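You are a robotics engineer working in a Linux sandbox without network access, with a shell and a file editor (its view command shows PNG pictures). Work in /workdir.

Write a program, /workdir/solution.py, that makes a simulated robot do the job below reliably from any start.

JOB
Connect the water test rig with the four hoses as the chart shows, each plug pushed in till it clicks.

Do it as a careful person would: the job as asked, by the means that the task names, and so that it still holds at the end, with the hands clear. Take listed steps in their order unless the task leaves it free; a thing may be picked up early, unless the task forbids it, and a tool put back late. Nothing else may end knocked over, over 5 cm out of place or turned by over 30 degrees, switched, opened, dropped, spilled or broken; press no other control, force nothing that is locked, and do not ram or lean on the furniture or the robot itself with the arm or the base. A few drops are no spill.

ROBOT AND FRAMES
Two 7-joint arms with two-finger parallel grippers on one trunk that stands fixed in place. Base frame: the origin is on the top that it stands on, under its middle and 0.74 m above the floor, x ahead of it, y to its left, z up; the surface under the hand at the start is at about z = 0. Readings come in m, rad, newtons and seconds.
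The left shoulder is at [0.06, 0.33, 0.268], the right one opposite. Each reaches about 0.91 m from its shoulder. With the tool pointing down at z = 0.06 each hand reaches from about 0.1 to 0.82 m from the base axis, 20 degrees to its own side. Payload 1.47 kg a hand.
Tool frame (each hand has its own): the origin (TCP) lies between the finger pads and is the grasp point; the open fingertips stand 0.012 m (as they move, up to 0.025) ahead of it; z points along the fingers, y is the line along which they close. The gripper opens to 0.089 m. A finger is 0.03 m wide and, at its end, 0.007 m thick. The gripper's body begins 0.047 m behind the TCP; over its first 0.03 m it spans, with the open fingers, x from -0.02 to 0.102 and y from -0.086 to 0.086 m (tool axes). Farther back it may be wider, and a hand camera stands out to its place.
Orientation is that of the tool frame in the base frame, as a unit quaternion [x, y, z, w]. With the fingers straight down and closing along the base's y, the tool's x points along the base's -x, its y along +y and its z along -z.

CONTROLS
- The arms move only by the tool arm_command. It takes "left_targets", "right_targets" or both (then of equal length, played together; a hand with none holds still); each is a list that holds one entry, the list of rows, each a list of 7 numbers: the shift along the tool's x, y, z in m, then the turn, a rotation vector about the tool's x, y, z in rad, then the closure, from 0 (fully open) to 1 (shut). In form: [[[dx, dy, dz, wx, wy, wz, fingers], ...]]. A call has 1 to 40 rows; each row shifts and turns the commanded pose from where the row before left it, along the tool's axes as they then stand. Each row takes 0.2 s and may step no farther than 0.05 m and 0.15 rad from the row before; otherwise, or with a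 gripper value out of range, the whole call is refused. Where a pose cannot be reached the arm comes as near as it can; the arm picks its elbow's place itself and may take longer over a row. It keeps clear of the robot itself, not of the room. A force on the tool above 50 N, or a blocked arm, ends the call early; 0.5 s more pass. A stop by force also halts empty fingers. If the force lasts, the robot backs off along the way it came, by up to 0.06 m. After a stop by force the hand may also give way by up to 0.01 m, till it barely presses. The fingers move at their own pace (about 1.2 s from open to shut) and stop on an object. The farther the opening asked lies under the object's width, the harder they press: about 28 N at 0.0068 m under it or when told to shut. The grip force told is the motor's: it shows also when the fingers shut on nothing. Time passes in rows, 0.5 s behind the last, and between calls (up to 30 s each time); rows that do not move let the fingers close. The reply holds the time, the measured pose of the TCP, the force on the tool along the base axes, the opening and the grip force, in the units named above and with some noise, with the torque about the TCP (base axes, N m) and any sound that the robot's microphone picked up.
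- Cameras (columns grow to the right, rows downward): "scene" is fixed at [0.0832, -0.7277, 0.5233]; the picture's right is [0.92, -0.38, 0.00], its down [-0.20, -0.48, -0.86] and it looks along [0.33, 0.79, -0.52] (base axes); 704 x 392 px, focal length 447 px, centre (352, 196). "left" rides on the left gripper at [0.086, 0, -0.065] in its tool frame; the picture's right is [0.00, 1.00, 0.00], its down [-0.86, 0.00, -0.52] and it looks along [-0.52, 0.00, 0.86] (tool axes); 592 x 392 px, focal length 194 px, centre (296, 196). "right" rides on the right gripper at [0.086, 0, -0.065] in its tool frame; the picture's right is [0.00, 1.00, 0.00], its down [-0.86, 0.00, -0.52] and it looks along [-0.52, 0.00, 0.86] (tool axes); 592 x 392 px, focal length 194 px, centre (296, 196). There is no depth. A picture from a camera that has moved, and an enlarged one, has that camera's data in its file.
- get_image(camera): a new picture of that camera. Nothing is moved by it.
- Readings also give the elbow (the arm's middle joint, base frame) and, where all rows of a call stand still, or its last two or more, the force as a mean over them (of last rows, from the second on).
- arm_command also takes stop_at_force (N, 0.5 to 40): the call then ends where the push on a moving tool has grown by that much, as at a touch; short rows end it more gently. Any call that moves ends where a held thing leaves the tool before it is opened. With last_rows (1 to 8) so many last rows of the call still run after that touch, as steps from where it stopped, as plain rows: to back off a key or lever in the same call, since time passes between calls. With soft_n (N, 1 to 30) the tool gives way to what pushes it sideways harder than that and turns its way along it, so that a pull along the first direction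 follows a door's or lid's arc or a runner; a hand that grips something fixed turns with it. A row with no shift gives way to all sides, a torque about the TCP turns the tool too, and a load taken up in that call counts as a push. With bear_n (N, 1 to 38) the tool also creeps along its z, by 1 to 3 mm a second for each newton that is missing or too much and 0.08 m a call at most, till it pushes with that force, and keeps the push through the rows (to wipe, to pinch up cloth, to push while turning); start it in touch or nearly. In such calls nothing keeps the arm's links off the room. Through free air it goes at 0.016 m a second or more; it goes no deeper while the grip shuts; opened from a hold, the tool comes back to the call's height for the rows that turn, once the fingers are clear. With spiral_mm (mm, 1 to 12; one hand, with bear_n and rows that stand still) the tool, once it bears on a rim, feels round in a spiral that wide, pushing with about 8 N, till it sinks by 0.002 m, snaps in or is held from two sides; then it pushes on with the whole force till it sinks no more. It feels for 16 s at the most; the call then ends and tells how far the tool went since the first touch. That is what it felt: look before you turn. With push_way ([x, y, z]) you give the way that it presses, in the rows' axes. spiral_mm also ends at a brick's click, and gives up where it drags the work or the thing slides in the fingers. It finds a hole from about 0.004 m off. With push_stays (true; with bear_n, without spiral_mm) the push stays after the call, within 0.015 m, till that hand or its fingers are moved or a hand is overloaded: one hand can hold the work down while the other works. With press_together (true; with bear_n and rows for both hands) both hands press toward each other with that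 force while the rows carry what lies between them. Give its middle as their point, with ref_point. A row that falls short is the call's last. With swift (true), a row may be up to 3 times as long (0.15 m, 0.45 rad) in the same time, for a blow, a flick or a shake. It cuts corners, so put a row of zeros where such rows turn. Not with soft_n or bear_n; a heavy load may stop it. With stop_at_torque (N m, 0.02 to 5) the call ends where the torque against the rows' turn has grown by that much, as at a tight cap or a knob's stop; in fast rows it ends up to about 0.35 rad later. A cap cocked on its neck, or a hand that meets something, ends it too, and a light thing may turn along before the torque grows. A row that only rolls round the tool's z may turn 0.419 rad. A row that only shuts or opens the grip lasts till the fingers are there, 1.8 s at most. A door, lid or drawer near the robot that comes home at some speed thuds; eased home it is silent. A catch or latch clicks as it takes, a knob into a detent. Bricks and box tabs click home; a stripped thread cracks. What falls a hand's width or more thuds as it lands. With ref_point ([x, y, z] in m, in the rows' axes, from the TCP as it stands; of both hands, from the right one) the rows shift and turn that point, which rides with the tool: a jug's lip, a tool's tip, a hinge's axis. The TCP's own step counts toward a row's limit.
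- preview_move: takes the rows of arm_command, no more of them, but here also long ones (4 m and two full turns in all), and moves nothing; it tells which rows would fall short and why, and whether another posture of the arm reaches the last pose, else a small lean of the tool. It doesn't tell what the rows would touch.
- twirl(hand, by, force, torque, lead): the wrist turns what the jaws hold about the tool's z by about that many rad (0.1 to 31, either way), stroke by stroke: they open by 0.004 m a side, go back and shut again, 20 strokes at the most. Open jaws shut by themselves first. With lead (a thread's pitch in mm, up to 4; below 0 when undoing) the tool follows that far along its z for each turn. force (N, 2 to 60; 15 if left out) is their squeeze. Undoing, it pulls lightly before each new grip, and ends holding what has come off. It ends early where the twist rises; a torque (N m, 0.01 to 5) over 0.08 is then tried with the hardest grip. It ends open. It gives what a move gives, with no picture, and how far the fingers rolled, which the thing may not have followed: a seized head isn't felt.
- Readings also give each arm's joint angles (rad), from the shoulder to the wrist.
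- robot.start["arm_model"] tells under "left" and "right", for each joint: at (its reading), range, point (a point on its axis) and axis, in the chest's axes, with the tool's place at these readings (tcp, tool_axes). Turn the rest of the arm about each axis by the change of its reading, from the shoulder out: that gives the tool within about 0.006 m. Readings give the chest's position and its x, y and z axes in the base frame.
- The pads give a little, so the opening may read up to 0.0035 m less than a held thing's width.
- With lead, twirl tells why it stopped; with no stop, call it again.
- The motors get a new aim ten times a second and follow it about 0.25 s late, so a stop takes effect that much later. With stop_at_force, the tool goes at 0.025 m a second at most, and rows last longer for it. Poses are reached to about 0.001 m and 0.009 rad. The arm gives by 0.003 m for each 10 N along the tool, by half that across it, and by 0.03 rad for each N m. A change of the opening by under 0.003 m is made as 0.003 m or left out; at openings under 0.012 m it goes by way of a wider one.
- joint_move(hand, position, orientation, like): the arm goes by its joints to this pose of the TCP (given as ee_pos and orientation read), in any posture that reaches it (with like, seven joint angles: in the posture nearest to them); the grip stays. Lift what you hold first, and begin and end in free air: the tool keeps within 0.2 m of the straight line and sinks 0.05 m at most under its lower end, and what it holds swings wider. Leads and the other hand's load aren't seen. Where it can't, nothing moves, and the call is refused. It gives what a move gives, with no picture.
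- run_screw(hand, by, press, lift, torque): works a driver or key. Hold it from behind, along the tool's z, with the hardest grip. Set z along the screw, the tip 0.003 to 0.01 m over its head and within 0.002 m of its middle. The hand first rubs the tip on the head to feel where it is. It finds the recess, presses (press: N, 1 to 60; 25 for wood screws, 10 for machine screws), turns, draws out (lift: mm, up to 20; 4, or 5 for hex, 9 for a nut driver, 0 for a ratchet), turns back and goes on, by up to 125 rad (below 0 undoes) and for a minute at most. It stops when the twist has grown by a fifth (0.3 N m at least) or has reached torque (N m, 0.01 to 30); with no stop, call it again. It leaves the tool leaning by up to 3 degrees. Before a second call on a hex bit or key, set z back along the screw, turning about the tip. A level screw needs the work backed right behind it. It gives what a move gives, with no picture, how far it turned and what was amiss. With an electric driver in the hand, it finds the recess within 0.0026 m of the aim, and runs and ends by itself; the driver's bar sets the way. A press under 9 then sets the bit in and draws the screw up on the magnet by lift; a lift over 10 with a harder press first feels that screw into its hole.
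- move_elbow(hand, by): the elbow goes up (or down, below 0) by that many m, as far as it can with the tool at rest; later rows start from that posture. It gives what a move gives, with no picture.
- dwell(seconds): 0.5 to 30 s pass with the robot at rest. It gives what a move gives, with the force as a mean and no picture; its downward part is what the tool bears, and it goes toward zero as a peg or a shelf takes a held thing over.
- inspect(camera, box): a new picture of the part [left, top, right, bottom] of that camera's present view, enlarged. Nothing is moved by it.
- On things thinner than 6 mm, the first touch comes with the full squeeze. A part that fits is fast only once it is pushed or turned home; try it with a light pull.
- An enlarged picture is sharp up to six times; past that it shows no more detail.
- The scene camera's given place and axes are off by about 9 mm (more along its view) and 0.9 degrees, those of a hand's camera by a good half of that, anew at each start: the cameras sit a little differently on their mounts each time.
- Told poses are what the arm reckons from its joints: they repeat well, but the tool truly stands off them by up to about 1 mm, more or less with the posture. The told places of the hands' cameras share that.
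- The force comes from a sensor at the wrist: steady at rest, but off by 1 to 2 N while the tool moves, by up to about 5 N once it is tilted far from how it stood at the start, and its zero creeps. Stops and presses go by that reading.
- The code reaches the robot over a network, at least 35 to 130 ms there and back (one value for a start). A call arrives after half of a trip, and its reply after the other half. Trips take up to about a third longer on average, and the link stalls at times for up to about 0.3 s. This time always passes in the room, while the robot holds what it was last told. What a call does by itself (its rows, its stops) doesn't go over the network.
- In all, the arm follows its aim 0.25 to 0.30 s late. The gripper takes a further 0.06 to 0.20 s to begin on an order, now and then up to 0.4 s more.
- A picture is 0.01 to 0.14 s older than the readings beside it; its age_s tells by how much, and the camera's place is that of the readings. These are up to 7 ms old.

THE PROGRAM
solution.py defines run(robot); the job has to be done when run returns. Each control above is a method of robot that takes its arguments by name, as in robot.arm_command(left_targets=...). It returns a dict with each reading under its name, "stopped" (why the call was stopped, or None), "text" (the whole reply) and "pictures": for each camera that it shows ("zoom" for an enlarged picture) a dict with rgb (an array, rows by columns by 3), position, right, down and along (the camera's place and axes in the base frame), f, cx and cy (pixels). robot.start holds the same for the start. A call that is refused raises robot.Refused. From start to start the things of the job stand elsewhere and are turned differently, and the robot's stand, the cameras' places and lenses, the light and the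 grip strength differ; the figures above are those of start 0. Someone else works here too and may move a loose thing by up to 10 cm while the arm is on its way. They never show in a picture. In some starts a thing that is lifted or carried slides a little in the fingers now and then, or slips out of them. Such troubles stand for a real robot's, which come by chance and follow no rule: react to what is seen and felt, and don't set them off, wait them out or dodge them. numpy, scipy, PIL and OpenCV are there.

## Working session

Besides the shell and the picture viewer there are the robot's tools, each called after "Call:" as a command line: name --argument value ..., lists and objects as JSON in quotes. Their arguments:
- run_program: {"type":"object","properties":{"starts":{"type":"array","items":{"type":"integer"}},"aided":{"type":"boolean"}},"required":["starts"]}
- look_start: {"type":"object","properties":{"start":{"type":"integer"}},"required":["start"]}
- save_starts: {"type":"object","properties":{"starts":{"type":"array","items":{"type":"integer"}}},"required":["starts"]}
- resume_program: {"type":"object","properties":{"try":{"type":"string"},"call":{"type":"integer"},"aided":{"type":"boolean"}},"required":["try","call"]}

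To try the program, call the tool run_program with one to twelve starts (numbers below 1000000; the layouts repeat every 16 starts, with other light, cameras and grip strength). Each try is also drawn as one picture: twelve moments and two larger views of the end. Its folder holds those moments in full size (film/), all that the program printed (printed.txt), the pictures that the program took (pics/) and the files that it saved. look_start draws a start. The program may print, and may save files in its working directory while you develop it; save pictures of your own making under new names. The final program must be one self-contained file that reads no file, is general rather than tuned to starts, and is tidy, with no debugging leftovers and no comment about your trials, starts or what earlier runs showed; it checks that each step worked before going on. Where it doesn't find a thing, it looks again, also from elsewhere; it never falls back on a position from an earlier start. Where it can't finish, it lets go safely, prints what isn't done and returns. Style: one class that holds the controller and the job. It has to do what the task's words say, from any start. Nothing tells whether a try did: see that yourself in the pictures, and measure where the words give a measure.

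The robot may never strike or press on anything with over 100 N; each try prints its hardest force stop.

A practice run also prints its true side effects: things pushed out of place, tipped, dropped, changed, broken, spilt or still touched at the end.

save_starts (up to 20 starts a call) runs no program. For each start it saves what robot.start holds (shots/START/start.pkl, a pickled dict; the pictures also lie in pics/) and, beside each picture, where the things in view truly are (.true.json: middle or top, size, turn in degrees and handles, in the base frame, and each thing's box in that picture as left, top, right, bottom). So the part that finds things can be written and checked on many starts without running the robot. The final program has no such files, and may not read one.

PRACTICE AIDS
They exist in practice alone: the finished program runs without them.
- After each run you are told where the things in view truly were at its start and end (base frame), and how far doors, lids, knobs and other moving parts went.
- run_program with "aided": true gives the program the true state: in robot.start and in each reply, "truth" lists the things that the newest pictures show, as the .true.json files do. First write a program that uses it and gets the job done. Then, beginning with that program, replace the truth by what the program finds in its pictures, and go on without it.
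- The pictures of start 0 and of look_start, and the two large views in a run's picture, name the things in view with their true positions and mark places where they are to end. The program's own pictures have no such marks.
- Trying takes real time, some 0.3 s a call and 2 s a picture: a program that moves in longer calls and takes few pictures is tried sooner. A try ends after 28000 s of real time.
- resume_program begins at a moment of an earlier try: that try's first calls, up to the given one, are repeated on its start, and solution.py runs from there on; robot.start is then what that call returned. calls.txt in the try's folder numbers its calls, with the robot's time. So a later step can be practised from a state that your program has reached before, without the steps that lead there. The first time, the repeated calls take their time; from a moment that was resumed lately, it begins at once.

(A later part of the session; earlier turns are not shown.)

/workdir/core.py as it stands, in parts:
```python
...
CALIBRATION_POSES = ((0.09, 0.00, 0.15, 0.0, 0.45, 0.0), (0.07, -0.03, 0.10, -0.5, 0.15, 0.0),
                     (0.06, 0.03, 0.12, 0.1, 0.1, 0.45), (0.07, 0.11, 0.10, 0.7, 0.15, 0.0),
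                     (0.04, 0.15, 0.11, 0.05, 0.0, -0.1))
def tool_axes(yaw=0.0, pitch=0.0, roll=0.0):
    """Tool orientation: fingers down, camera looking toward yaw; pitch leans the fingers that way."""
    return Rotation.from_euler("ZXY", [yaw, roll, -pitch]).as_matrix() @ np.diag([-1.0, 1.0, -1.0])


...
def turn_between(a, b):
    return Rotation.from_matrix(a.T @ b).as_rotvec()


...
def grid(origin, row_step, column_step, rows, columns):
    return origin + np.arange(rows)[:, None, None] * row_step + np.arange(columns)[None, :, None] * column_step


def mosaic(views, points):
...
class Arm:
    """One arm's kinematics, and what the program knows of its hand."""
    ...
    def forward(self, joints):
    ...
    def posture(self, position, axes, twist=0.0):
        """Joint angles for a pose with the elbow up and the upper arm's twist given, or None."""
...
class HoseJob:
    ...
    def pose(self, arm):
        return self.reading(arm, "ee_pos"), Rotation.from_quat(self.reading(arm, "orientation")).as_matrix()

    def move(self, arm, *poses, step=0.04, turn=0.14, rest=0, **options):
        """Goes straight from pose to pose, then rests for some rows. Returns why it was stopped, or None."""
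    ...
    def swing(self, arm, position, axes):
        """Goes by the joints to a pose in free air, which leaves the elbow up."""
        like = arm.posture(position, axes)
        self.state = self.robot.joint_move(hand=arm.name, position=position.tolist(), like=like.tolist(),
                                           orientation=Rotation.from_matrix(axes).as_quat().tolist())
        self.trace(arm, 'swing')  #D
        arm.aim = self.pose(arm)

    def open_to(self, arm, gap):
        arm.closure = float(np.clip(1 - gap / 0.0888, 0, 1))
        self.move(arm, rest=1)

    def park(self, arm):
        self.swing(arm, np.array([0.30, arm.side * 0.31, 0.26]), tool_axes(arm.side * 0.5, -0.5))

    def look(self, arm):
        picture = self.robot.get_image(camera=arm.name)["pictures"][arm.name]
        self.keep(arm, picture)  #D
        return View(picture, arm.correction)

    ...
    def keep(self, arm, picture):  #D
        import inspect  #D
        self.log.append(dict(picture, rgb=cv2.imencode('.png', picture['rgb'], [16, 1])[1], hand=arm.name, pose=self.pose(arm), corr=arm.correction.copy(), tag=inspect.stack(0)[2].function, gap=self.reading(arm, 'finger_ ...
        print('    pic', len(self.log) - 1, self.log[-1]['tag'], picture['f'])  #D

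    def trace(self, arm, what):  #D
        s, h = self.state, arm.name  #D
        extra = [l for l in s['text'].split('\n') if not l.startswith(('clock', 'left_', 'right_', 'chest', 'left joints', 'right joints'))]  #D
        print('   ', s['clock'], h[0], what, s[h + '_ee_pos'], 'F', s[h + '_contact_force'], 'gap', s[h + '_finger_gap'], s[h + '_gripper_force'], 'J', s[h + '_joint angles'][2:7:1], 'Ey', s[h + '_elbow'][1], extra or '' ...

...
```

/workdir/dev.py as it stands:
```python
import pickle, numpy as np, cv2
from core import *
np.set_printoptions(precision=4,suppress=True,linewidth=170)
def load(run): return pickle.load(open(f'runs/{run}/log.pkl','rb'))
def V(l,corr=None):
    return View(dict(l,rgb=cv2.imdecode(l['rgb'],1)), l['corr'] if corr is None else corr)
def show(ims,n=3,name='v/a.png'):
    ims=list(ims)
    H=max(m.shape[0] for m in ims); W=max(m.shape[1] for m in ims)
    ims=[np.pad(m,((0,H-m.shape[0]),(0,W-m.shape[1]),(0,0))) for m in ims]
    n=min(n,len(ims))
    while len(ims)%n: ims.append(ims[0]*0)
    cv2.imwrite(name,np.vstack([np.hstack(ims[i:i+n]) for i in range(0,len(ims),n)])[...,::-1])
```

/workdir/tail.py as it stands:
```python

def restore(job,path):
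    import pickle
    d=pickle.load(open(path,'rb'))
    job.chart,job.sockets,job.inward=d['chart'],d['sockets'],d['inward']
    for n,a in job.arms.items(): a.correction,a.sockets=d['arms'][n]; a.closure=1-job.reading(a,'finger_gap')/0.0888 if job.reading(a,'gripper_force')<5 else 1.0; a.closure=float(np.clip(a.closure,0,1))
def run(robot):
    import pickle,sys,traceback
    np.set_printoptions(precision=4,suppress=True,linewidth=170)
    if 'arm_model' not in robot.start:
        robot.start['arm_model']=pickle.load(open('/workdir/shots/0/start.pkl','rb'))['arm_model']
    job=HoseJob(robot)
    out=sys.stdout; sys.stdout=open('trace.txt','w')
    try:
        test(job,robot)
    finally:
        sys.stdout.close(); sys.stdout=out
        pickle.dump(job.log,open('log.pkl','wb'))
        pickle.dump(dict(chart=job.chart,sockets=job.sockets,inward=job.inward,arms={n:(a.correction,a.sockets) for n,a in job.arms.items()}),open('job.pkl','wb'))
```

Call:
run_program --starts '[1,2,4,7,10,12,13]' --aided true

```text
start 1: the program ran to its end; ended at 60 s after 107 calls; force stops 0; side effects: none; picture: runs/009_start1/film.png
truly, at the start (base frame, m): blue hose middle [0.272, -0.067, 0.004]; blue hose plug middle [0.295, 0.157, 0.008], turned 177.0 degrees; blue hose plug middle [0.249, -0.29, 0.008], turned 10.0 degrees; green hose middle [0.162, -0.013, 0.004]; green hose plug middle [0.198, -0.235, 0.008], turned -172.0 degrees; yellow hose middle [0.342, -0.024, 0.004]; yellow hose plug middle [0.35, 0.2, 0.008], turned 180.0 degrees; yellow hose plug middle [0.333, -0.249, 0.008], turned 2.0 degrees; red hose middle [0.242, 0.012, 0.004]; red hose plug middle [0.239, 0.236, 0.008], turned -22.0 degrees; red hose plug middle [0.243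, -0.213, 0.008], turned 86.0 degrees; hose chart middle [0.62, 0.036, 0.133], turned -91.0 degrees; blue button middle [0.243, -0.37, 0.019], turned -90.0 degrees; display module middle [0.307, -0.397, 0.015], turned -90.0 degrees
truly, at the end (base frame, m): blue hose middle [0.272, -0.067, 0.004]; blue hose plug middle [0.295, 0.157, 0.008], turned 177.0 degrees; blue hose plug middle [0.249, -0.29, 0.008], turned 10.0 degrees; green hose middle [0.162, -0.013, 0.004]; green hose plug middle [0.126, 0.208, 0.008], turned -169.0 degrees; green hose plug middle [0.198, -0.235, 0.008], turned -172.0 degrees; yellow hose middle [0.342, -0.024, 0.004]; yellow hose plug middle [0.35, 0.2, 0.008], turned 180.0 degrees; yellow hose plug middle [0.333, -0.249, 0.008], turned 2.0 degrees; red hose middle [0.242, 0.012, 0.004]; red hose plug middle [0.239, 0.236, 0.008], turned -22.0 degrees; red hose plug middle [0.243, -0.213, 0.008], turned 86.0 degrees; blue button middle [0.243, -0.37, 0.019], turned -90.0 degrees; display module middle [0.307, -0.397, 0.015], turned -90.0 degrees; red button middle [0.243, -0.415, 0.019], turned -90.0 degrees; panel key rack middle [0.271, -0.415, 0.004], turned -90.0 degrees

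start 2: the program ran to its end; ended at 70 s after 106 calls; force stops 0; side effects: none; picture: runs/009_start2/film.png
truly, at the start (base frame, m): blue hose middle [0.295, -0.076, 0.004]; blue hose plug middle [0.264, 0.146, 0.008], turned -168.0 degrees; blue hose plug middle [0.326, -0.299, 0.008], turned 16.0 degrees; green hose middle [0.193, -0.054, 0.006]; green hose plug middle [0.133, 0.162, 0.007], turned -165.0 degrees; green hose plug middle [0.252, -0.271, 0.007], turned -165.0 degrees; yellow hose middle [0.341, 0.08, 0.004]; yellow hose plug middle [0.343, 0.304, 0.008], turned 177.0 degrees; yellow hose plug middle [0.352, -0.145, 0.008], turned 18.0 degrees; red hose middle [0.202, 0.001, 0.004]; red hose plug middle [0.217, 0.224, 0.008], turned 2.0 degrees; red hose plug middle [0.162, -0.219, 0.008], turned 1.0 degrees; hose chart middle [0.61, 0.01, 0.133], turned -86.0 degrees; display module middle [0.307, -0.397, 0.015], turned -90.0 degrees; blue button middle [0.243, -0.37, 0.019], turned -90.0 degrees
truly, at the end (base frame, m): blue hose middle [0.295, -0.076, 0.004]; blue hose plug middle [0.264, 0.146, 0.008], turned -168.0 degrees; blue hose plug middle [0.326, -0.299, 0.008], turned 16.0 degrees; green hose middle [0.193, -0.054, 0.006]; green hose plug middle [0.133, 0.162, 0.007], turned -165.0 degrees; green hose plug middle [0.252, -0.271, 0.007], turned -165.0 degrees; yellow hose middle [0.341, 0.08, 0.004]; yellow hose plug middle [0.343, 0.304, 0.008], turned 177.0 degrees; yellow hose plug middle [0.352, -0.145, 0.008], turned 18.0 degrees; red hose middle [0.202, 0.001, 0.004]; red hose plug middle [0.217, 0.224, 0.008], turned 2.0 degrees; red hose plug middle [0.162, -0.219, 0.008], turned 1.0 degrees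; blue button middle [0.243, -0.37, 0.019], turned -90.0 degrees; display module middle [0.307, -0.397, 0.015], turned -90.0 degrees; red button middle [0.243, -0.415, 0.019], turned -90.0 degrees; panel key rack middle [0.271, -0.415, 0.004], turned -90.0 degrees

start 4: the program ran to its end; ended at 66 s after 106 calls; force stops 0; side effects: none; picture: runs/009_start4/film.png
truly, at the start (base frame, m): blue hose middle [0.294, -0.054, 0.005]; blue hose plug middle [0.295, 0.169, 0.008], turned 10.0 degrees; blue hose plug middle [0.323, -0.276, 0.008], turned 5.0 degrees; green hose middle [0.209, -0.037, 0.004]; green hose plug middle [0.212, 0.187, 0.008], turned -178.0 degrees; green hose plug middle [0.189, -0.261, 0.008], turned 158.0 degrees; yellow hose middle [0.322, -0.087, 0.004]; yellow hose plug middle [0.356, 0.135, 0.008], turned 178.0 degrees; yellow hose plug middle [0.277, -0.307, 0.008], turned 79.0 degrees; red hose middle [0.24, -0.016, 0.006]; red hose plug middle [0.27, 0.206, 0.007], turned -2.0 degrees; red hose plug middle [0.18, -0.232, 0.008], turned -36.0 degrees; hose chart middle [0.599, 0.098, 0.133], turned -87.0 degrees; display module middle [0.307, -0.397, 0.015], turned -90.0 degrees; blue button middle [0.243, -0.37, 0.019], turned -90.0 degrees; panel key rack middle [0.271, -0.415, 0.004], turned -90.0 degrees
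truly, at the end (base frame, m): blue hose middle [0.294, -0.054, 0.005]; blue hose plug middle [0.295, 0.169, 0.008], turned 10.0 degrees; blue hose plug middle [0.323, -0.276, 0.008], turned 5.0 degrees; green hose middle [0.209, -0.037, 0.004]; green hose plug middle [0.212, 0.187, 0.008], turned -178.0 degrees; green hose plug middle [0.189, -0.261, 0.008], turned 158.0 degrees; yellow hose middle [0.322, -0.087, 0.004]; yellow hose plug middle [0.356, 0.135, 0.008], turned 178.0 degrees; yellow hose plug middle [0.277, -0.307, 0.008], turned 79.0 degrees; red hose middle [0.24, -0.016, 0.006]; red hose plug middle [0.27, 0.206, 0.007], turned -2.0 degrees; red hose plug middle [0.18, -0.232, 0.008], turned -36.0 degrees; blue button middle [0.243, -0.37, 0.019], turned -90.0 degrees; display module middle [0.307, -0.397, 0.015], turned -90.0 degrees; red button middle [0.243, -0.415, 0.019], turned -90.0 degrees; panel key rack middle [0.271, -0.415, 0.004], turned -90.0 degrees

start 7: the program ran to its end; ended at 66 s after 107 calls; force stops 0; side effects: none; picture: runs/009_start7/film.png
truly, at the start (base frame, m): blue hose middle [0.282, 0.02, 0.004]; blue hose plug middle [0.277, 0.244, 0.008], turned -176.0 degrees; blue hose plug middle [0.288, -0.205, 0.008], turned 6.0 degrees; green hose middle [0.199, -0.037, 0.004]; green hose plug middle [0.176, 0.186, 0.008], turned -173.0 degrees; green hose plug middle [0.221, -0.261, 0.008], turned -176.0 degrees; yellow hose middle [0.324, 0.067, 0.006]; yellow hose plug middle [0.34, 0.29, 0.008], turned -5.0 degrees; yellow hose plug middle [0.302, -0.157, 0.008], turned -30.0 degrees; red hose middle [0.327, -0.037, 0.006]; red hose plug middle [0.358, 0.182, 0.008], turned 91.0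 degrees; red hose plug middle [0.341, -0.259, 0.008], turned 170.0 degrees; hose chart middle [0.607, 0.087, 0.133], turned -97.0 degrees; blue button middle [0.243, -0.37, 0.019], turned -90.0 degrees; display module middle [0.307, -0.397, 0.015], turned -90.0 degrees; red button middle [0.243, -0.415, 0.019], turned -90.0 degrees
truly, at the end (base frame, m): blue hose middle [0.282, 0.02, 0.004]; blue hose plug middle [0.277, 0.244, 0.008], turned -176.0 degrees; blue hose plug middle [0.288, -0.205, 0.008], turned 6.0 degrees; green hose middle [0.199, -0.037, 0.004]; green hose plug middle [0.176, 0.186, 0.008], turned -173.0 degrees; green hose plug middle [0.221, -0.261, 0.008], turned -176.0 degrees; yellow hose middle [0.324, 0.067, 0.006]; yellow hose plug middle [0.34, 0.29, 0.008], turned -5.0 degrees; yellow hose plug middle [0.302, -0.157, 0.008], turned -30.0 degrees; red hose middle [0.327, -0.037, 0.006]; red hose plug middle [0.358, 0.182, 0.008], turned 91.0 degrees; red hose plug middle [0.341, -0.259, 0.008], turned 170.0 degrees; blue button middle [0.243, -0.37, 0.019], turned -90.0 degrees; display module middle [0.307, -0.397, 0.015], turned -90.0 degrees; red button middle [0.243, -0.415, 0.019], turned -90.0 degrees; panel key rack middle [0.271, -0.415, 0.004], turned -90.0 degrees

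start 10: the program ran to its end; ended at 67 s after 112 calls; force stops 0; side effects: none; picture: runs/009_start10/film.png
truly, at the start (base frame, m): blue hose middle [0.239, 0.027, 0.004]; blue hose plug middle [0.24, 0.251, 0.008], turned -178.0 degrees; blue hose plug middle [0.237, -0.198, 0.008], turned 4.0 degrees; green hose middle [0.128, 0.033, 0.004]; green hose plug middle [0.158, 0.255, 0.008], turned 174.0 degrees; green hose plug middle [0.098, -0.19, 0.008], turned 171.0 degrees; yellow hose middle [0.286, 0.004, 0.004]; yellow hose plug middle [0.283, 0.228, 0.008], turned -177.0 degrees; yellow hose plug middle [0.289, -0.221, 0.008], turned 5.0 degrees; red hose middle [0.205, 0.082, 0.004]; red hose plug middle [0.208, 0.306, 0.008], turned -30.0 degrees; red hose plug middle [0.203, -0.143, 0.008], turned 4.0 degrees; hose chart middle [0.547, 0.075, 0.133], turned -89.0 degrees; display module middle [0.257, -0.397, 0.015], turned -90.0 degrees; blue button middle [0.193, -0.37, 0.019], turned -90.0 degrees; panel key rack middle [0.221, -0.415, 0.004], turned -90.0 degrees
truly, at the end (base frame, m): blue hose middle [0.239, 0.027, 0.004]; blue hose plug middle [0.24, 0.251, 0.008], turned -178.0 degrees; blue hose plug middle [0.237, -0.198, 0.008], turned 4.0 degrees; green hose middle [0.128, 0.033, 0.004]; green hose plug middle [0.158, 0.255, 0.008], turned 174.0 degrees; green hose plug middle [0.098, -0.19, 0.008], turned 171.0 degrees; yellow hose middle [0.286, 0.004, 0.004]; yellow hose plug middle [0.283, 0.228, 0.008], turned -177.0 degrees; yellow hose plug middle [0.289, -0.221, 0.008], turned 5.0 degrees; red hose middle [0.205, 0.082, 0.004]; red hose plug middle [0.208, 0.306, 0.008], turned -30.0 degrees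; red hose plug middle [0.203, -0.143, 0.008], turned 4.0 degrees; display module middle [0.257, -0.397, 0.015], turned -90.0 degrees; blue button middle [0.193, -0.37, 0.019], turned -90.0 degrees; red button middle [0.193, -0.415, 0.019], turned -90.0 degrees; panel key rack middle [0.221, -0.415, 0.004], turned -90.0 degrees

start 12: the program ran to its end; ended at 71 s after 107 calls; force stops 0; side effects: none; picture: runs/009_start12/film.png
truly, at the start (base frame, m): blue hose middle [0.34, -0.097, 0.006]; blue hose plug middle [0.283, 0.117, 0.008], turned -163.0 degrees; blue hose plug middle [0.345, -0.32, 0.007], turned 175.0 degrees; green hose middle [0.209, -0.111, 0.004]; green hose plug middle [0.161, 0.108, 0.008], turned -166.0 degrees; green hose plug middle [0.257, -0.331, 0.008], turned -169.0 degrees; yellow hose middle [0.327, 0.008, 0.007]; yellow hose plug middle [0.351, 0.231, 0.007], turned 174.0 degrees; yellow hose plug middle [0.306, -0.216, 0.007], turned 179.0 degrees; red hose middle [0.278, -0.075, 0.004]; red hose plug middle [0.249, 0.147, 0.008], turned 1.0 degrees; red hose plug middle [0.306, -0.298, 0.008], turned 12.0 degrees; hose chart middle [0.598, -0.035, 0.133], turned -89.0 degrees; blue button middle [0.243, -0.42, 0.019], turned -90.0 degrees; display module middle [0.307, -0.447, 0.015], turned -90.0 degrees
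truly, at the end (base frame, m): blue hose middle [0.34, -0.097, 0.006]; blue hose plug middle [0.283, 0.117, 0.008], turned -163.0 degrees; blue hose plug middle [0.345, -0.32, 0.007], turned 175.0 degrees; green hose middle [0.209, -0.111, 0.004]; green hose plug middle [0.161, 0.108, 0.008], turned -166.0 degrees; green hose plug middle [0.257, -0.331, 0.008], turned -169.0 degrees; yellow hose middle [0.327, 0.008, 0.007]; yellow hose plug middle [0.351, 0.231, 0.007], turned 174.0 degrees; yellow hose plug middle [0.306, -0.216, 0.007], turned 179.0 degrees; red hose middle [0.278, -0.075, 0.004]; red hose plug middle [0.249, 0.147, 0.008], turned 1.0 degrees; red hose plug middle [0.306, -0.298, 0.008], turned 12.0 degrees; blue button middle [0.243, -0.42, 0.019], turned -90.0 degrees; display module middle [0.307, -0.447, 0.015], turned -90.0 degrees; red button middle [0.243, -0.465, 0.019], turned -90.0 degrees; panel key rack middle [0.271, -0.465, 0.004], turned -90.0 degrees

start 13: the program ran to its end; ended at 61 s after 106 calls; force stops 0; side effects: none; picture: runs/009_start13/film.png
truly, at the start (base frame, m): blue hose middle [0.275, -0.038, 0.004]; blue hose plug middle [0.268, 0.186, 0.008], turned -176.0 degrees; blue hose plug middle [0.281, -0.263, 0.008], turned 6.0 degrees; green hose middle [0.162, -0.025, 0.004]; green hose plug middle [0.204, -0.246, 0.008], turned -171.0 degrees; yellow hose middle [0.336, -0.034, 0.006]; yellow hose plug middle [0.357, 0.189, 0.007], turned -7.0 degrees; yellow hose plug middle [0.337, -0.258, 0.007], turned 4.0 degrees; red hose middle [0.315, 0.126, 0.004]; red hose plug middle [0.287, 0.349, 0.008], turned -165.0 degrees; red hose plug middle [0.35, -0.096, 0.008], turned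 13.0 degrees; display module middle [0.307, -0.397, 0.015], turned -90.0 degrees; hose chart middle [0.601, 0.03, 0.133], turned -87.0 degrees; blue button middle [0.243, -0.37, 0.019], turned -90.0 degrees; panel key rack middle [0.271, -0.415, 0.004], turned -90.0 degrees; red button middle [0.243, -0.415, 0.019], turned -90.0 degrees
truly, at the end (base frame, m): blue hose middle [0.275, -0.038, 0.004]; blue hose plug middle [0.268, 0.186, 0.008], turned -176.0 degrees; blue hose plug middle [0.281, -0.263, 0.008], turned 6.0 degrees; green hose middle [0.162, -0.025, 0.004]; green hose plug middle [0.12, 0.195, 0.008], turned -168.0 degrees; green hose plug middle [0.204, -0.246, 0.008], turned -171.0 degrees; yellow hose middle [0.336, -0.034, 0.006]; yellow hose plug middle [0.357, 0.189, 0.007], turned -7.0 degrees; yellow hose plug middle [0.337, -0.258, 0.007], turned 4.0 degrees; red hose middle [0.315, 0.126, 0.004]; red hose plug middle [0.287, 0.349, 0.008], turned -165.0 degrees; red hose plug middle [0.35, -0.096, 0.008], turned 13.0 degrees; blue button middle [0.243, -0.37, 0.019], turned -90.0 degrees; display module middle [0.307, -0.397, 0.015], turned -90.0 degrees; red button middle [0.243, -0.415, 0.019], turned -90.0 degrees; panel key rack middle [0.271, -0.415, 0.004], turned -90.0 degrees
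```

```bash
cd /workdir; for r in runs/009*; do echo $r $(grep -o "l .* Ey [0-9.]*" $r/trace.txt | awk '{print $NF}' | sort -n | tail -1); grep -v "^    " $r/trace.txt | grep -v "^\['blue', 'green', 'yellow', 'blue', 'green', 'red', 'yellow', 'red'\]" | cut -c1-230; done; python3 -c "
from dev import *
ims=[];tops=[]
for n in (1,2,4,7,10,12,13):
    L=load(f'009_start{n}'); J=pickle.load(open(f'runs/009_start{n}/job.pkl','rb')); S=J['sockets']
    vs=[V(l,J['arms']['right'][0]) for l in L if l['tag'] in ('find_sockets','<listcomp>') and l['hand']=='right' and not l['corr'].any()]
    im,_=mosaic(vs[::-1],grid(np.array([S[0,0],S[0,1]+0.04,0.08]),-5e-4*Z,-5e-4*Y,110,1240)); ims.append(im)
cv2.line(ims[0],(0,40),(1240,40),(255,0,255),1)
show(ims,1)
"
```

```text
runs/009_start1 0.4619
votes [188, 4, 3]
right sights 29 miss mm 0.11 corr [ 3.  -5.4 -4.2 -0.3  5.1 15.9] [2 1 3 5 5 5 4 4] [374.  372.8  38.2  38.6] [ 268.3  185.    99.7   26.2  -33.5 -109.  -188.7 -258.2]
left sights 27 miss mm 0.07 corr [-2.4  1.6  9.1 -0.7  5.9 10.4] [4 4 5 5 4 3 1 1] [375.4 375.5  37.3  37.6] [ 271.2  187.1  101.    26.8  -33.2 -109.5 -189.5 -259.5]
runs/009_start10 0.515
votes [371, 7, 3]
right sights 27 miss mm 0.05 corr [-0.1  3.9 -0.7 -3.6  4.6 -6.7] [1 1 3 4 5 5 4 4] [324.  325.2  39.   38.2] [ 271.4  187.9  102.1   28.1  -31.9 -107.9 -188.  -258.1]
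left sights 27 miss mm 0.07 corr [-1.6 -2.9  2.4 -3.6 -7.5 -1.4] [4 4 5 5 4 3 1 1] [324.3 325.7  37.9  36.6] [ 271.   187.4  101.6   27.6  -32.5 -108.8 -189.  -259.3]
runs/009_start12 0.4171
votes [50]
right sights 27 miss mm 0.06 corr [  4.4   4.2  -2.5   0.1 -13.4   6.7] [1 1 3 4 5 5 4 4] [377.2 377.6  38.5  38.1] [ 222.7  138.6   52.2  -21.9  -82.  -158.1 -238.3 -308.4]
left sights 26 miss mm 0.07 corr [ 1.1  2.5  9.   2.6 -5.5  5.2] [4 4 5 5 3 3 1 1] [376.7 376.4  37.5  37.3] [ 223.   139.2   53.   -21.   -81.  -157.1 -237.1 -307.2]
runs/009_start13 0.4589
votes [52]
right sights 28 miss mm 0.12 corr [ 1.  -6.   5.6 -4.5 -3.7 -0. ] [1 1 3 5 5 5 4 4] [377.9 378.2  38.9  38.9] [ 273.6  189.4  102.8   28.8  -31.4 -107.6 -187.6 -257.6]
left sights 27 miss mm 0.06 corr [ 0.1 -2.  -8.9 -5.  -4.7  3.2] [4 4 5 5 4 3 1 1] [375.7 376.6  37.7  37.9] [ 272.5  188.9  103.1   29.2  -30.8 -106.7 -186.8 -257. ]
runs/009_start2 0.4589
votes [282, 7, 2]
right sights 28 miss mm 0.04 corr [-2.1 -4.6  0.2 -1.9  9.7  0.3] [2 1 3 4 5 5 4 4] [377.6 376.6  37.7  38.3] [ 270.7  187.   101.    27.2  -32.6 -108.4 -188.2 -258. ]
left sights 26 miss mm 0.09 corr [ 1.3  2.3  4.5  8.1 -1.2  5.2] [3 4 5 5 4 3 1 1] [375.5 375.2  35.7  36.6] [ 273.3  189.5  103.5   29.8  -29.7 -105.5 -184.2 -253.4]
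runs/009_start4 0.4581
votes [299, 5, 2]
right sights 27 miss mm 0.05 corr [ 1.5 -1.8  7.2  4.8  3.8  1.5] [1 1 3 4 5 5 4 4] [377.1 376.4  37.9  38.8] [ 270.9  186.7  100.2   25.9  -34.2 -110.4 -190.5 -260.5]
left sights 27 miss mm 0.07 corr [-0.3 -0.1 -4.   1.  -2.4  5.6] [4 4 5 5 4 3 1 1] [378.  377.7  37.2  38.1] [ 271.3  187.2  100.9   26.6  -33.7 -110.2 -190.7 -261.2]
runs/009_start7 0.4609
votes [45]
right sights 28 miss mm 0.04 corr [ 1.2 -0.9 -8.5  4.7  3.2  4.8] [2 1 3 4 5 5 4 4] [375.5 375.8  38.4  38.1] [ 270.9  187.1  101.1   27.   -33.  -109.2 -189.4 -259.5]
left sights 27 miss mm 0.06 corr [ -0.9  -2.4   8.   -4.9 -11.7   2.5] [4 4 5 5 4 3 1 1] [375.8 377.5  37.   37.2] [ 271.2  187.6  101.5   27.5  -32.5 -108.8 -189.  -259.4]
```

View /workdir/v/a.png

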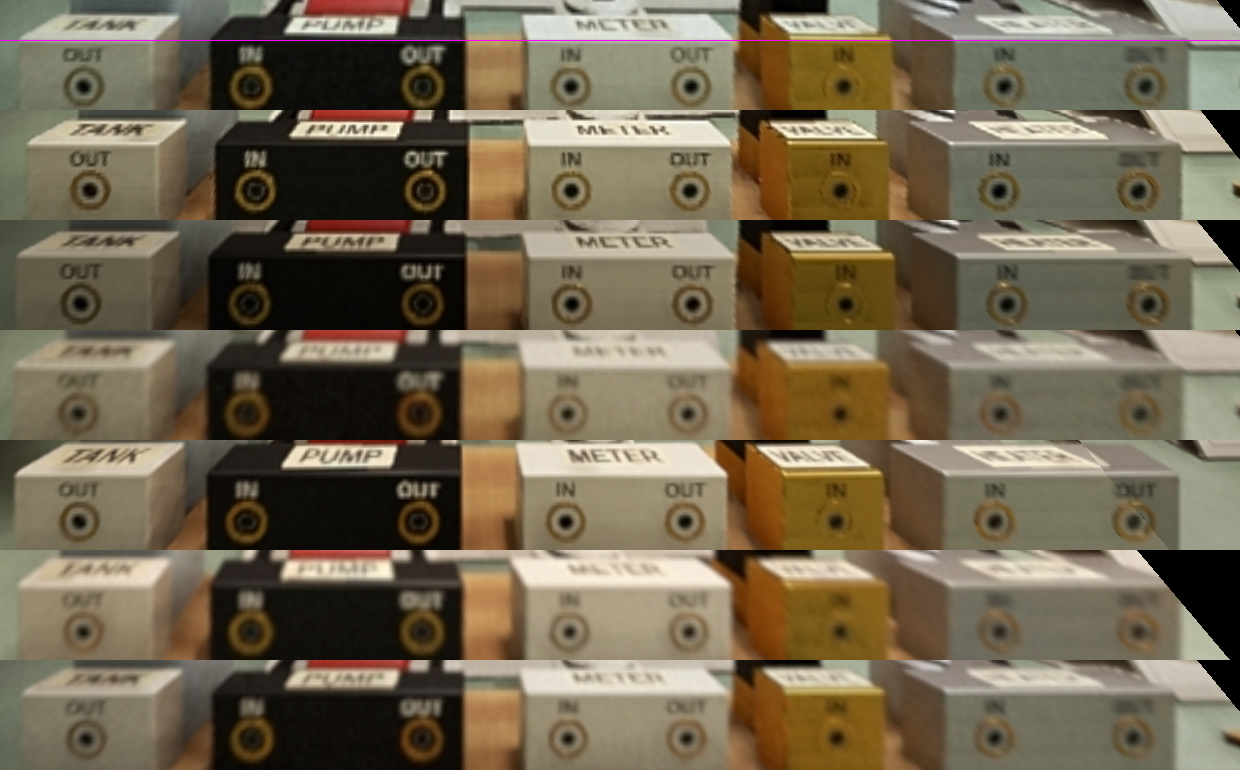

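```bash
cd /workdir && grep " l " runs/009_start10/trace.txt | cut -c1-200; cat >> dev.py <<'EOF'
def tops(n,step=0.001):
    L=load(f'009_start{n}'); i=[k for k,l in enumerate(L) if l['tag']=='cover'][0]
    out=[]
    for h in ('left','right'):
        vs=[V(l) for l in L[i:] if l['hand']==h]
        out.append(mosaic(vs,grid(np.array([0.40,0.45,0.0075]),-step*X,-step*Y,int(.36/step),int(.9/step)))[0])
    w=out[0].shape[1]//2
    return np.hstack([out[0][:,:w],out[1][:,w:]]),L[i]['truth']+L[-1]['truth']
EOF
python3 -c "
from dev import *
ims=[]
for n in (1,2,4,7,10,12,13):
    im,T=tops(n); ims.append(im)
    hsv=cv2.cvtColor(im.astype(np.float32)/255,cv2.COLOR_RGB2HSV); s='';seen=[]
    for t in sorted(T,key=lambda t:t['name']):
        if 'plug' in t['name'] and t['centre'] not in seen:
            seen.append(t['centre'])
            r,c=int(round((0.4-t['centre'][0])*1000)),int(round((0.45-t['centre'][1])*1000))
            m=np.median(hsv[r-4:r+5,c-7:c+8].reshape(-1,3),0); s+=' %s %3d %.2f %.2f|'%(t['name'][0],*m)
    m=np.median(hsv[60:300,200:440].reshape(-1,3),0);m2=np.median(hsv[60:300,460:700].reshape(-1,3),0)
    print(n,s,'T %3d %.2f %.2f'%tuple(m),'%3d %.2f %.2f'%tuple(m2))
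show([ims[i] for i in (0,2,3,4,5,6)],2)
"
```

```text
    1.7 l swing [0.2997, 0.3102, 0.2602] F [1.5, 0.4, 0.6] gap 0.0888 0.0 J [-0.028, 2.342, 0.178, 1.681, -2.766] Ey 0.326 
    43.2 l swing [0.2345, 0.0004, 0.1905] F [-0.5, -0.4, -0.2] gap 0.0888 0.1 J [0.033, 2.581, -0.562, 0.878, -1.494] Ey 0.3809 
    44.6 l move 4 {} [0.2346, 0.0007, 0.1489] F [-0.6, -0.6, 0.3] gap 0.0888 0.1 J [0.04, 2.642, -0.634, 0.74, -1.414] Ey 0.359 
    49.3 l move 7 {} [0.2551, -0.0304, 0.0996] F [0.2, 0.2, 0.1] gap 0.0888 0.1 J [-0.206, 2.555, -0.194, 0.518, -2.384] Ey 0.2991 
    53.5 l move 8 {} [0.2647, 0.0297, 0.1199] F [-0.8, -1.4, -0.8] gap 0.0888 0.2 J [-0.166, 2.241, -0.246, 1.199, -1.817] Ey 0.2548 
    57.1 l move 8 {} [0.255, 0.1097, 0.0993] F [-0.3, -0.5, -0.4] gap 0.0888 0.0 J [-0.255, 2.82, -0.365, 0.733, -1.246] Ey 0.3931 
    60.4 l move 7 {} [0.2857, 0.1496, 0.1091] F [0.3, 0.1, 0.8] gap 0.0888 0.1 J [-0.649, 2.882, -0.4, 0.714, -2.182] Ey 0.4601 
    62.9 l move 3 {} [0.2649, 0.1511, 0.1892] F [0.4, 0.1, 0.9] gap 0.0888 0.0 J [-0.494, 2.791, -0.344, 1.07, -2.11] Ey 0.515 
    65.2 l swing [0.3, 0.3099, 0.2597] F [1.5, 0.6, 0.3] gap 0.0888 0.1 J [-0.033, 2.344, 0.178, 1.677, -2.765] Ey 0.326 
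    66.0 l move 1 {} [0.3001, 0.31, 0.2596] F [1.4, 0.6, 0.2] gap 0.0888 0.0 J [-0.033, 2.344, 0.178, 1.677, -2.765] Ey 0.327 
1  b 218 0.65 0.61| b 217 0.67 0.76| g 134 0.58 0.66| r   5 0.80 0.71| r   5 0.71 0.81| y  47 0.75 0.80| y  54 0.66 0.89| T  75 0.15 0.66 127 0.10 0.76
2  b 219 0.61 0.63| b 218 0.66 0.62| g 123 0.51 0.56| g 128 0.54 0.63| r   5 0.79 0.76| r   6 0.75 0.82| y  44 0.80 0.84| y  49 0.71 0.89| T  57 0.17 0.67  80 0.13 0.75
4  b 220 0.66 0.49| b 218 0.68 0.60| g 126 0.57 0.44| g 130 0.59 0.54| r   4 0.80 0.60| r   5 0.78 0.72| y  42 0.79 0.78| y  48 0.75 0.81| T  70 0.17 0.52  83 0.15 0.58
7  b 218 0.65 0.68| b 215 0.59 0.78| g 128 0.54 0.61| g 129 0.51 0.72| r   5 0.79 0.83| r   6 0.73 0.88| y  47 0.75 0.91| y  49 0.68 0.98| T  72 0.12 0.74  70 0.12 0.69
10  b 219 0.66 0.58| b 217 0.64 0.65| g 127 0.58 0.51| g 128 0.59 0.59| r   5 0.84 0.68| r   5 0.79 0.81| y  46 0.76 0.82| y  49 0.71 0.86| T  66 0.16 0.62  70 0.14 0.69
12  b 219 0.62 0.73| b 220 0.63 0.60| g 126 0.50 0.61| r   4 0.77 0.76| r   5 0.76 0.85| y  46 0.75 0.84| y  48 0.69 0.99| T  70 0.12 0.66  67 0.12 0.79
13  b 220 0.67 0.55| b 218 0.58 0.71| g 130 0.53 0.63| r   4 0.84 0.58| r   5 0.82 0.75| y  47 0.75 0.71| y  49 0.71 0.88| T  85 0.12 0.59  84 0.11 0.70
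```

View /workdir/v/a.png

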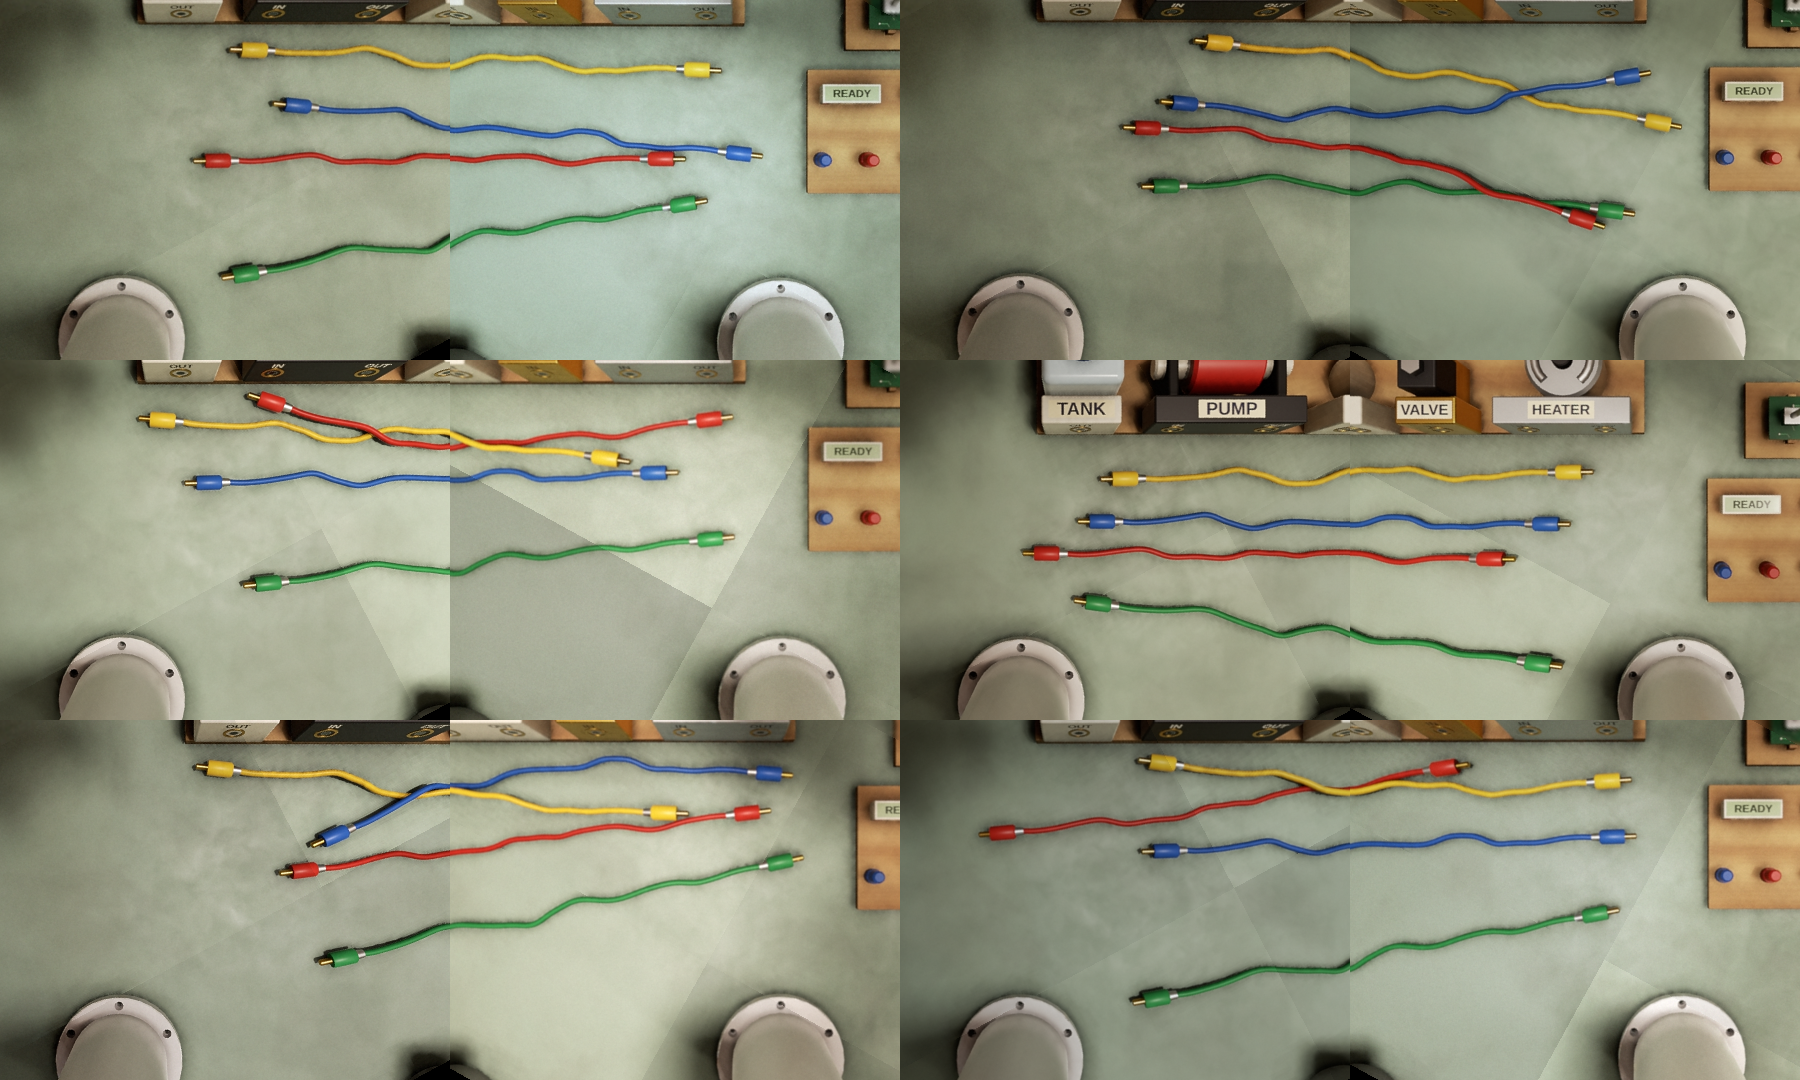

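```bash
cd /workdir && python3 -c "
from dev import *
import re,ast
st=pickle.load(open('shots/3/start.pkl','rb'))
def follow(a,q,p,R,n=20):
    p0,R0=a.forward(q)[:2]; w=turn_between(R0,R)
    for k in range(1,n+1):
      for it in range(2):
        t,T,P,D=a.forward(q)
        e=np.r_[p0+(p-p0)*k/n-t,T@turn_between(T,R0@Rotation.from_rotvec(w*k/n).as_matrix())]
        q=q+np.linalg.pinv(np.vstack([np.cross(D,t-P).T,D.T]))@e
    return q
for h in ('left','right'):
  a=Arm(h,st)
  Q=[np.array(ast.literal_eval(re.search(r'J (\[.*?\])',l).group(1))) for l in open('runs/004_start3/printed.txt') if l.startswith('cmd '+h)]
  q=np.array(st[h+'_joint angles'])
  for i,q1 in enumerate(Q):
    q=follow(a,q,*a.forward(q1)[:2],6)
    if i%5==0: print(h,i,q1-q)
  Q=[(l.split()[2],np.array(ast.literal_eval(re.search(r'J (\[.*?\])',l).group(1)))) for l in open('runs/009_start10/trace.txt') if ' '+h[0]+' ' in l]
a=Arm('left',st)
P=[(np.array([0.325-b,y,z]),tool_axes(yw,pi,ro)) for b,y,z,yw,pi,ro in CALIBRATION_POSES]
q=a.posture(P[0][0]+0.04*Z,P[0][1],0.033)
for p in P+[(P[-1][0]+[-.02,0,.08],P[-1][1])]:
    q=follow(a,q,*p); print(q,a.forward(q)[2][3])
"

```

```text
left 0 [-0.0036  0.0002  0.0033  0.      0.0011 -0.0001 -0.0009]
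left 5 [-0.0142  0.0013  0.0158  0.0002  0.0086 -0.0007 -0.0062]
left 10 [-0.0168  0.0012  0.0181  0.0002  0.0068 -0.0005 -0.0049]
left 15 [-0.0132  0.0013  0.0157  0.0003  0.011  -0.001  -0.0078]
left 20 [-0.0048 -0.0001  0.0067 -0.0001  0.006   0.0002 -0.0039]
left 25 [ 0.001  -0.     -0.0011 -0.     -0.0007  0.      0.0005]
right 0 [-0.0081  0.0058  0.0028  0.0008  0.0049 -0.0044 -0.0057]
right 5 [-0.0134  0.009   0.013   0.0014  0.0125 -0.0065 -0.0098]
[ 1.2298 -0.2805  0.0394  2.6337 -0.6349  0.7523 -1.41  ] [0.0478 0.3583 0.5641]
[ 1.309  -0.0541 -0.2124  2.5513 -0.1906  0.5267 -2.3862] [0.0799 0.2988 0.5634]
[ 1.3084  0.1035 -0.1938  2.2387 -0.245   1.2024 -1.8177] [0.0909 0.254  0.5541]
[ 1.155  -0.3839 -0.2448  2.8147 -0.3604  0.7421 -1.2419] [0.0464 0.3924 0.5588]
[ 1.1969 -0.5866 -0.6474  2.8771 -0.4006  0.7273 -2.1697] [0.043  0.4602 0.5352]
[ 1.1867 -0.8323 -0.486   2.7798 -0.3301  1.075  -2.1107] [0.0133 0.5112 0.4996]
```

```bash
cd /workdir && cat > t1.py <<'EOF'
def test(job,robot):
    restore(job,'/workdir/runs/009_start10/job.pkl')
    L,R=job.arms['left'],job.arms['right']
    def truth(c):
        r=robot.get_image(camera='scene'); job.keep(L,dict(r['pictures']['scene'],rgb=r['pictures']['scene']['rgb'][::-1,::-1].copy()))
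        print([(t['centre'],t['tilt']) for t in r['truth'] if t['name']==c+' hose plug'])
    P=lambda *a: np.array(a)
    A=tool_axes(np.pi/2); B=tool_axes(-np.pi/2)
    job.open_to(R,0.024)
    job.swing(R,P(0.28,0.0,0.13),B)
    for d in (0.010,0.017,0.022,0.027,0.033,0.040):
        job.move(R,(P(0.3246-d,0.0,0.09),B),rest=1)
        job.move(R,(P(0.3246-d,0.0,0.034),B),step=0.002,stop_at_force=3)
        print('d',d,job.pose(R)[0])
        job.move(R,(P(0.3246-d,0.0,0.09),B))
    job.move(R,(P(0.26,-0.05,0.14),B))
    for pitch in (0,0.2,0.35,0.5):
        T=tool_axes(-np.pi/2,pitch)
        job.swing(R,P(0.12,-0.08,0.1),T)
        job.move(R,(P(0.12,-0.08,0.045),T))
        d=T.T@P(0,-0.01,0)
        print(pitch,robot.preview_move(right_targets=[[[*d,0,0,0,R.closure]]*18])['text'][:200])
        job.move(R,(P(0.12,-0.08,0.1),T))
    job.park(R)
    job.open_to(L,0.024)
    job.swing(L,P(0.125,0.11,0.1),A)
    job.move(L,(P(0.125,0.11,0.04),A),rest=1); job.look(L)
    job.move(L,(P(0.125,0.11,0.0257),A),step=0.003,stop_at_force=4)
    job.open_to(L,0)
    job.move(L,(P(0.125,0.11,0.07),A),step=0.02); truth('green')
    job.move(L,(P(0.125,0.11,0.12),A),step=0.02); truth('green')
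    job.move(L,(P(0.16,-0.02,0.12),A),step=0.02); truth('green')
    job.move(L,(P(0.16,-0.02,0.03),A),step=0.02)
    job.open_to(L,0.024)
    job.move(L,(P(0.16,-0.02,0.1),A)); truth('green')
    job.swing(L,P(0.239,0.2,0.1),A)
    job.move(L,(P(0.239,0.2,0.04),A),rest=1)
    job.move(L,(P(0.239,0.2,0.0257),A),step=0.003,stop_at_force=4)
    job.open_to(L,0)
    job.move(L,(P(0.239,0.2,0.08),A),step=0.02); truth('blue'); job.look(L)
    job.move(L,(P(0.21,0.1,0.08),tool_axes(1.0)),(P(0.21,0.1,0.035),tool_axes(1.0)),step=0.02); truth('blue')
    job.open_to(L,0.024)
    job.move(L,(P(0.21,0.1,0.1),tool_axes(1.0))); job.park(L); truth('blue')
EOF
cat core.py t1.py tail.py > solution.py
```

```text
(no output)
```

Call:
resume_program --try "009_start10" --call 112 --aided true

```text
start 10: the program ran to its end; ended at 158 s after 67 calls; force stops 0; side effects: none; picture: runs/010_start10/film.png
truly, at the start (base frame, m): blue hose middle [0.239, 0.027, 0.004]; blue hose plug middle [0.24, 0.251, 0.008], turned -178.0 degrees; blue hose plug middle [0.237, -0.198, 0.008], turned 4.0 degrees; green hose middle [0.128, 0.033, 0.004]; green hose plug middle [0.158, 0.255, 0.008], turned 174.0 degrees; green hose plug middle [0.098, -0.19, 0.008], turned 171.0 degrees; yellow hose middle [0.286, 0.004, 0.004]; yellow hose plug middle [0.283, 0.228, 0.008], turned -177.0 degrees; yellow hose plug middle [0.289, -0.221, 0.008], turned 5.0 degrees; red hose middle [0.205, 0.082, 0.004]; red hose plug middle [0.208, 0.306, 0.008], turned -30.0 degrees; red hose plug middle [0.203, -0.143, 0.008], turned 4.0 degrees; hose chart middle [0.547, 0.075, 0.133], turned -89.0 degrees; display module middle [0.257, -0.397, 0.015], turned -90.0 degrees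; blue button middle [0.193, -0.37, 0.019], turned -90.0 degrees; panel key rack middle [0.221, -0.415, 0.004], turned -90.0 degrees
truly, at the end (base frame, m): blue hose middle [0.21, -0.073, 0.007]; blue hose plug middle [0.215, 0.151, 0.008], turned -4.0 degrees; blue hose plug middle [0.224, -0.297, 0.008], turned -12.0 degrees; green hose middle [0.126, 0.033, 0.004]; green hose plug middle [0.158, 0.255, 0.008], turned 170.0 degrees; green hose plug middle [0.098, -0.19, 0.008], turned 169.0 degrees; yellow hose middle [0.286, 0.004, 0.004]; yellow hose plug middle [0.283, 0.228, 0.008], turned -177.0 degrees; yellow hose plug middle [0.289, -0.221, 0.008], turned 6.0 degrees; red hose middle [0.204, 0.082, 0.004]; red hose plug middle [0.208, 0.306, 0.008], turned -66.0 degrees; red hose plug middle [0.192, -0.143, 0.008], turned 2.0 degrees; display module middle [0.257, -0.397, 0.015], turned -90.0 degrees; blue button middle [0.193, -0.37, 0.019], turned -90.0 degrees; red button middle [0.193, -0.415, 0.019], turned -90.0 degrees; panel key rack middle [0.221, -0.415, 0.004], turned -90.0 degrees
```

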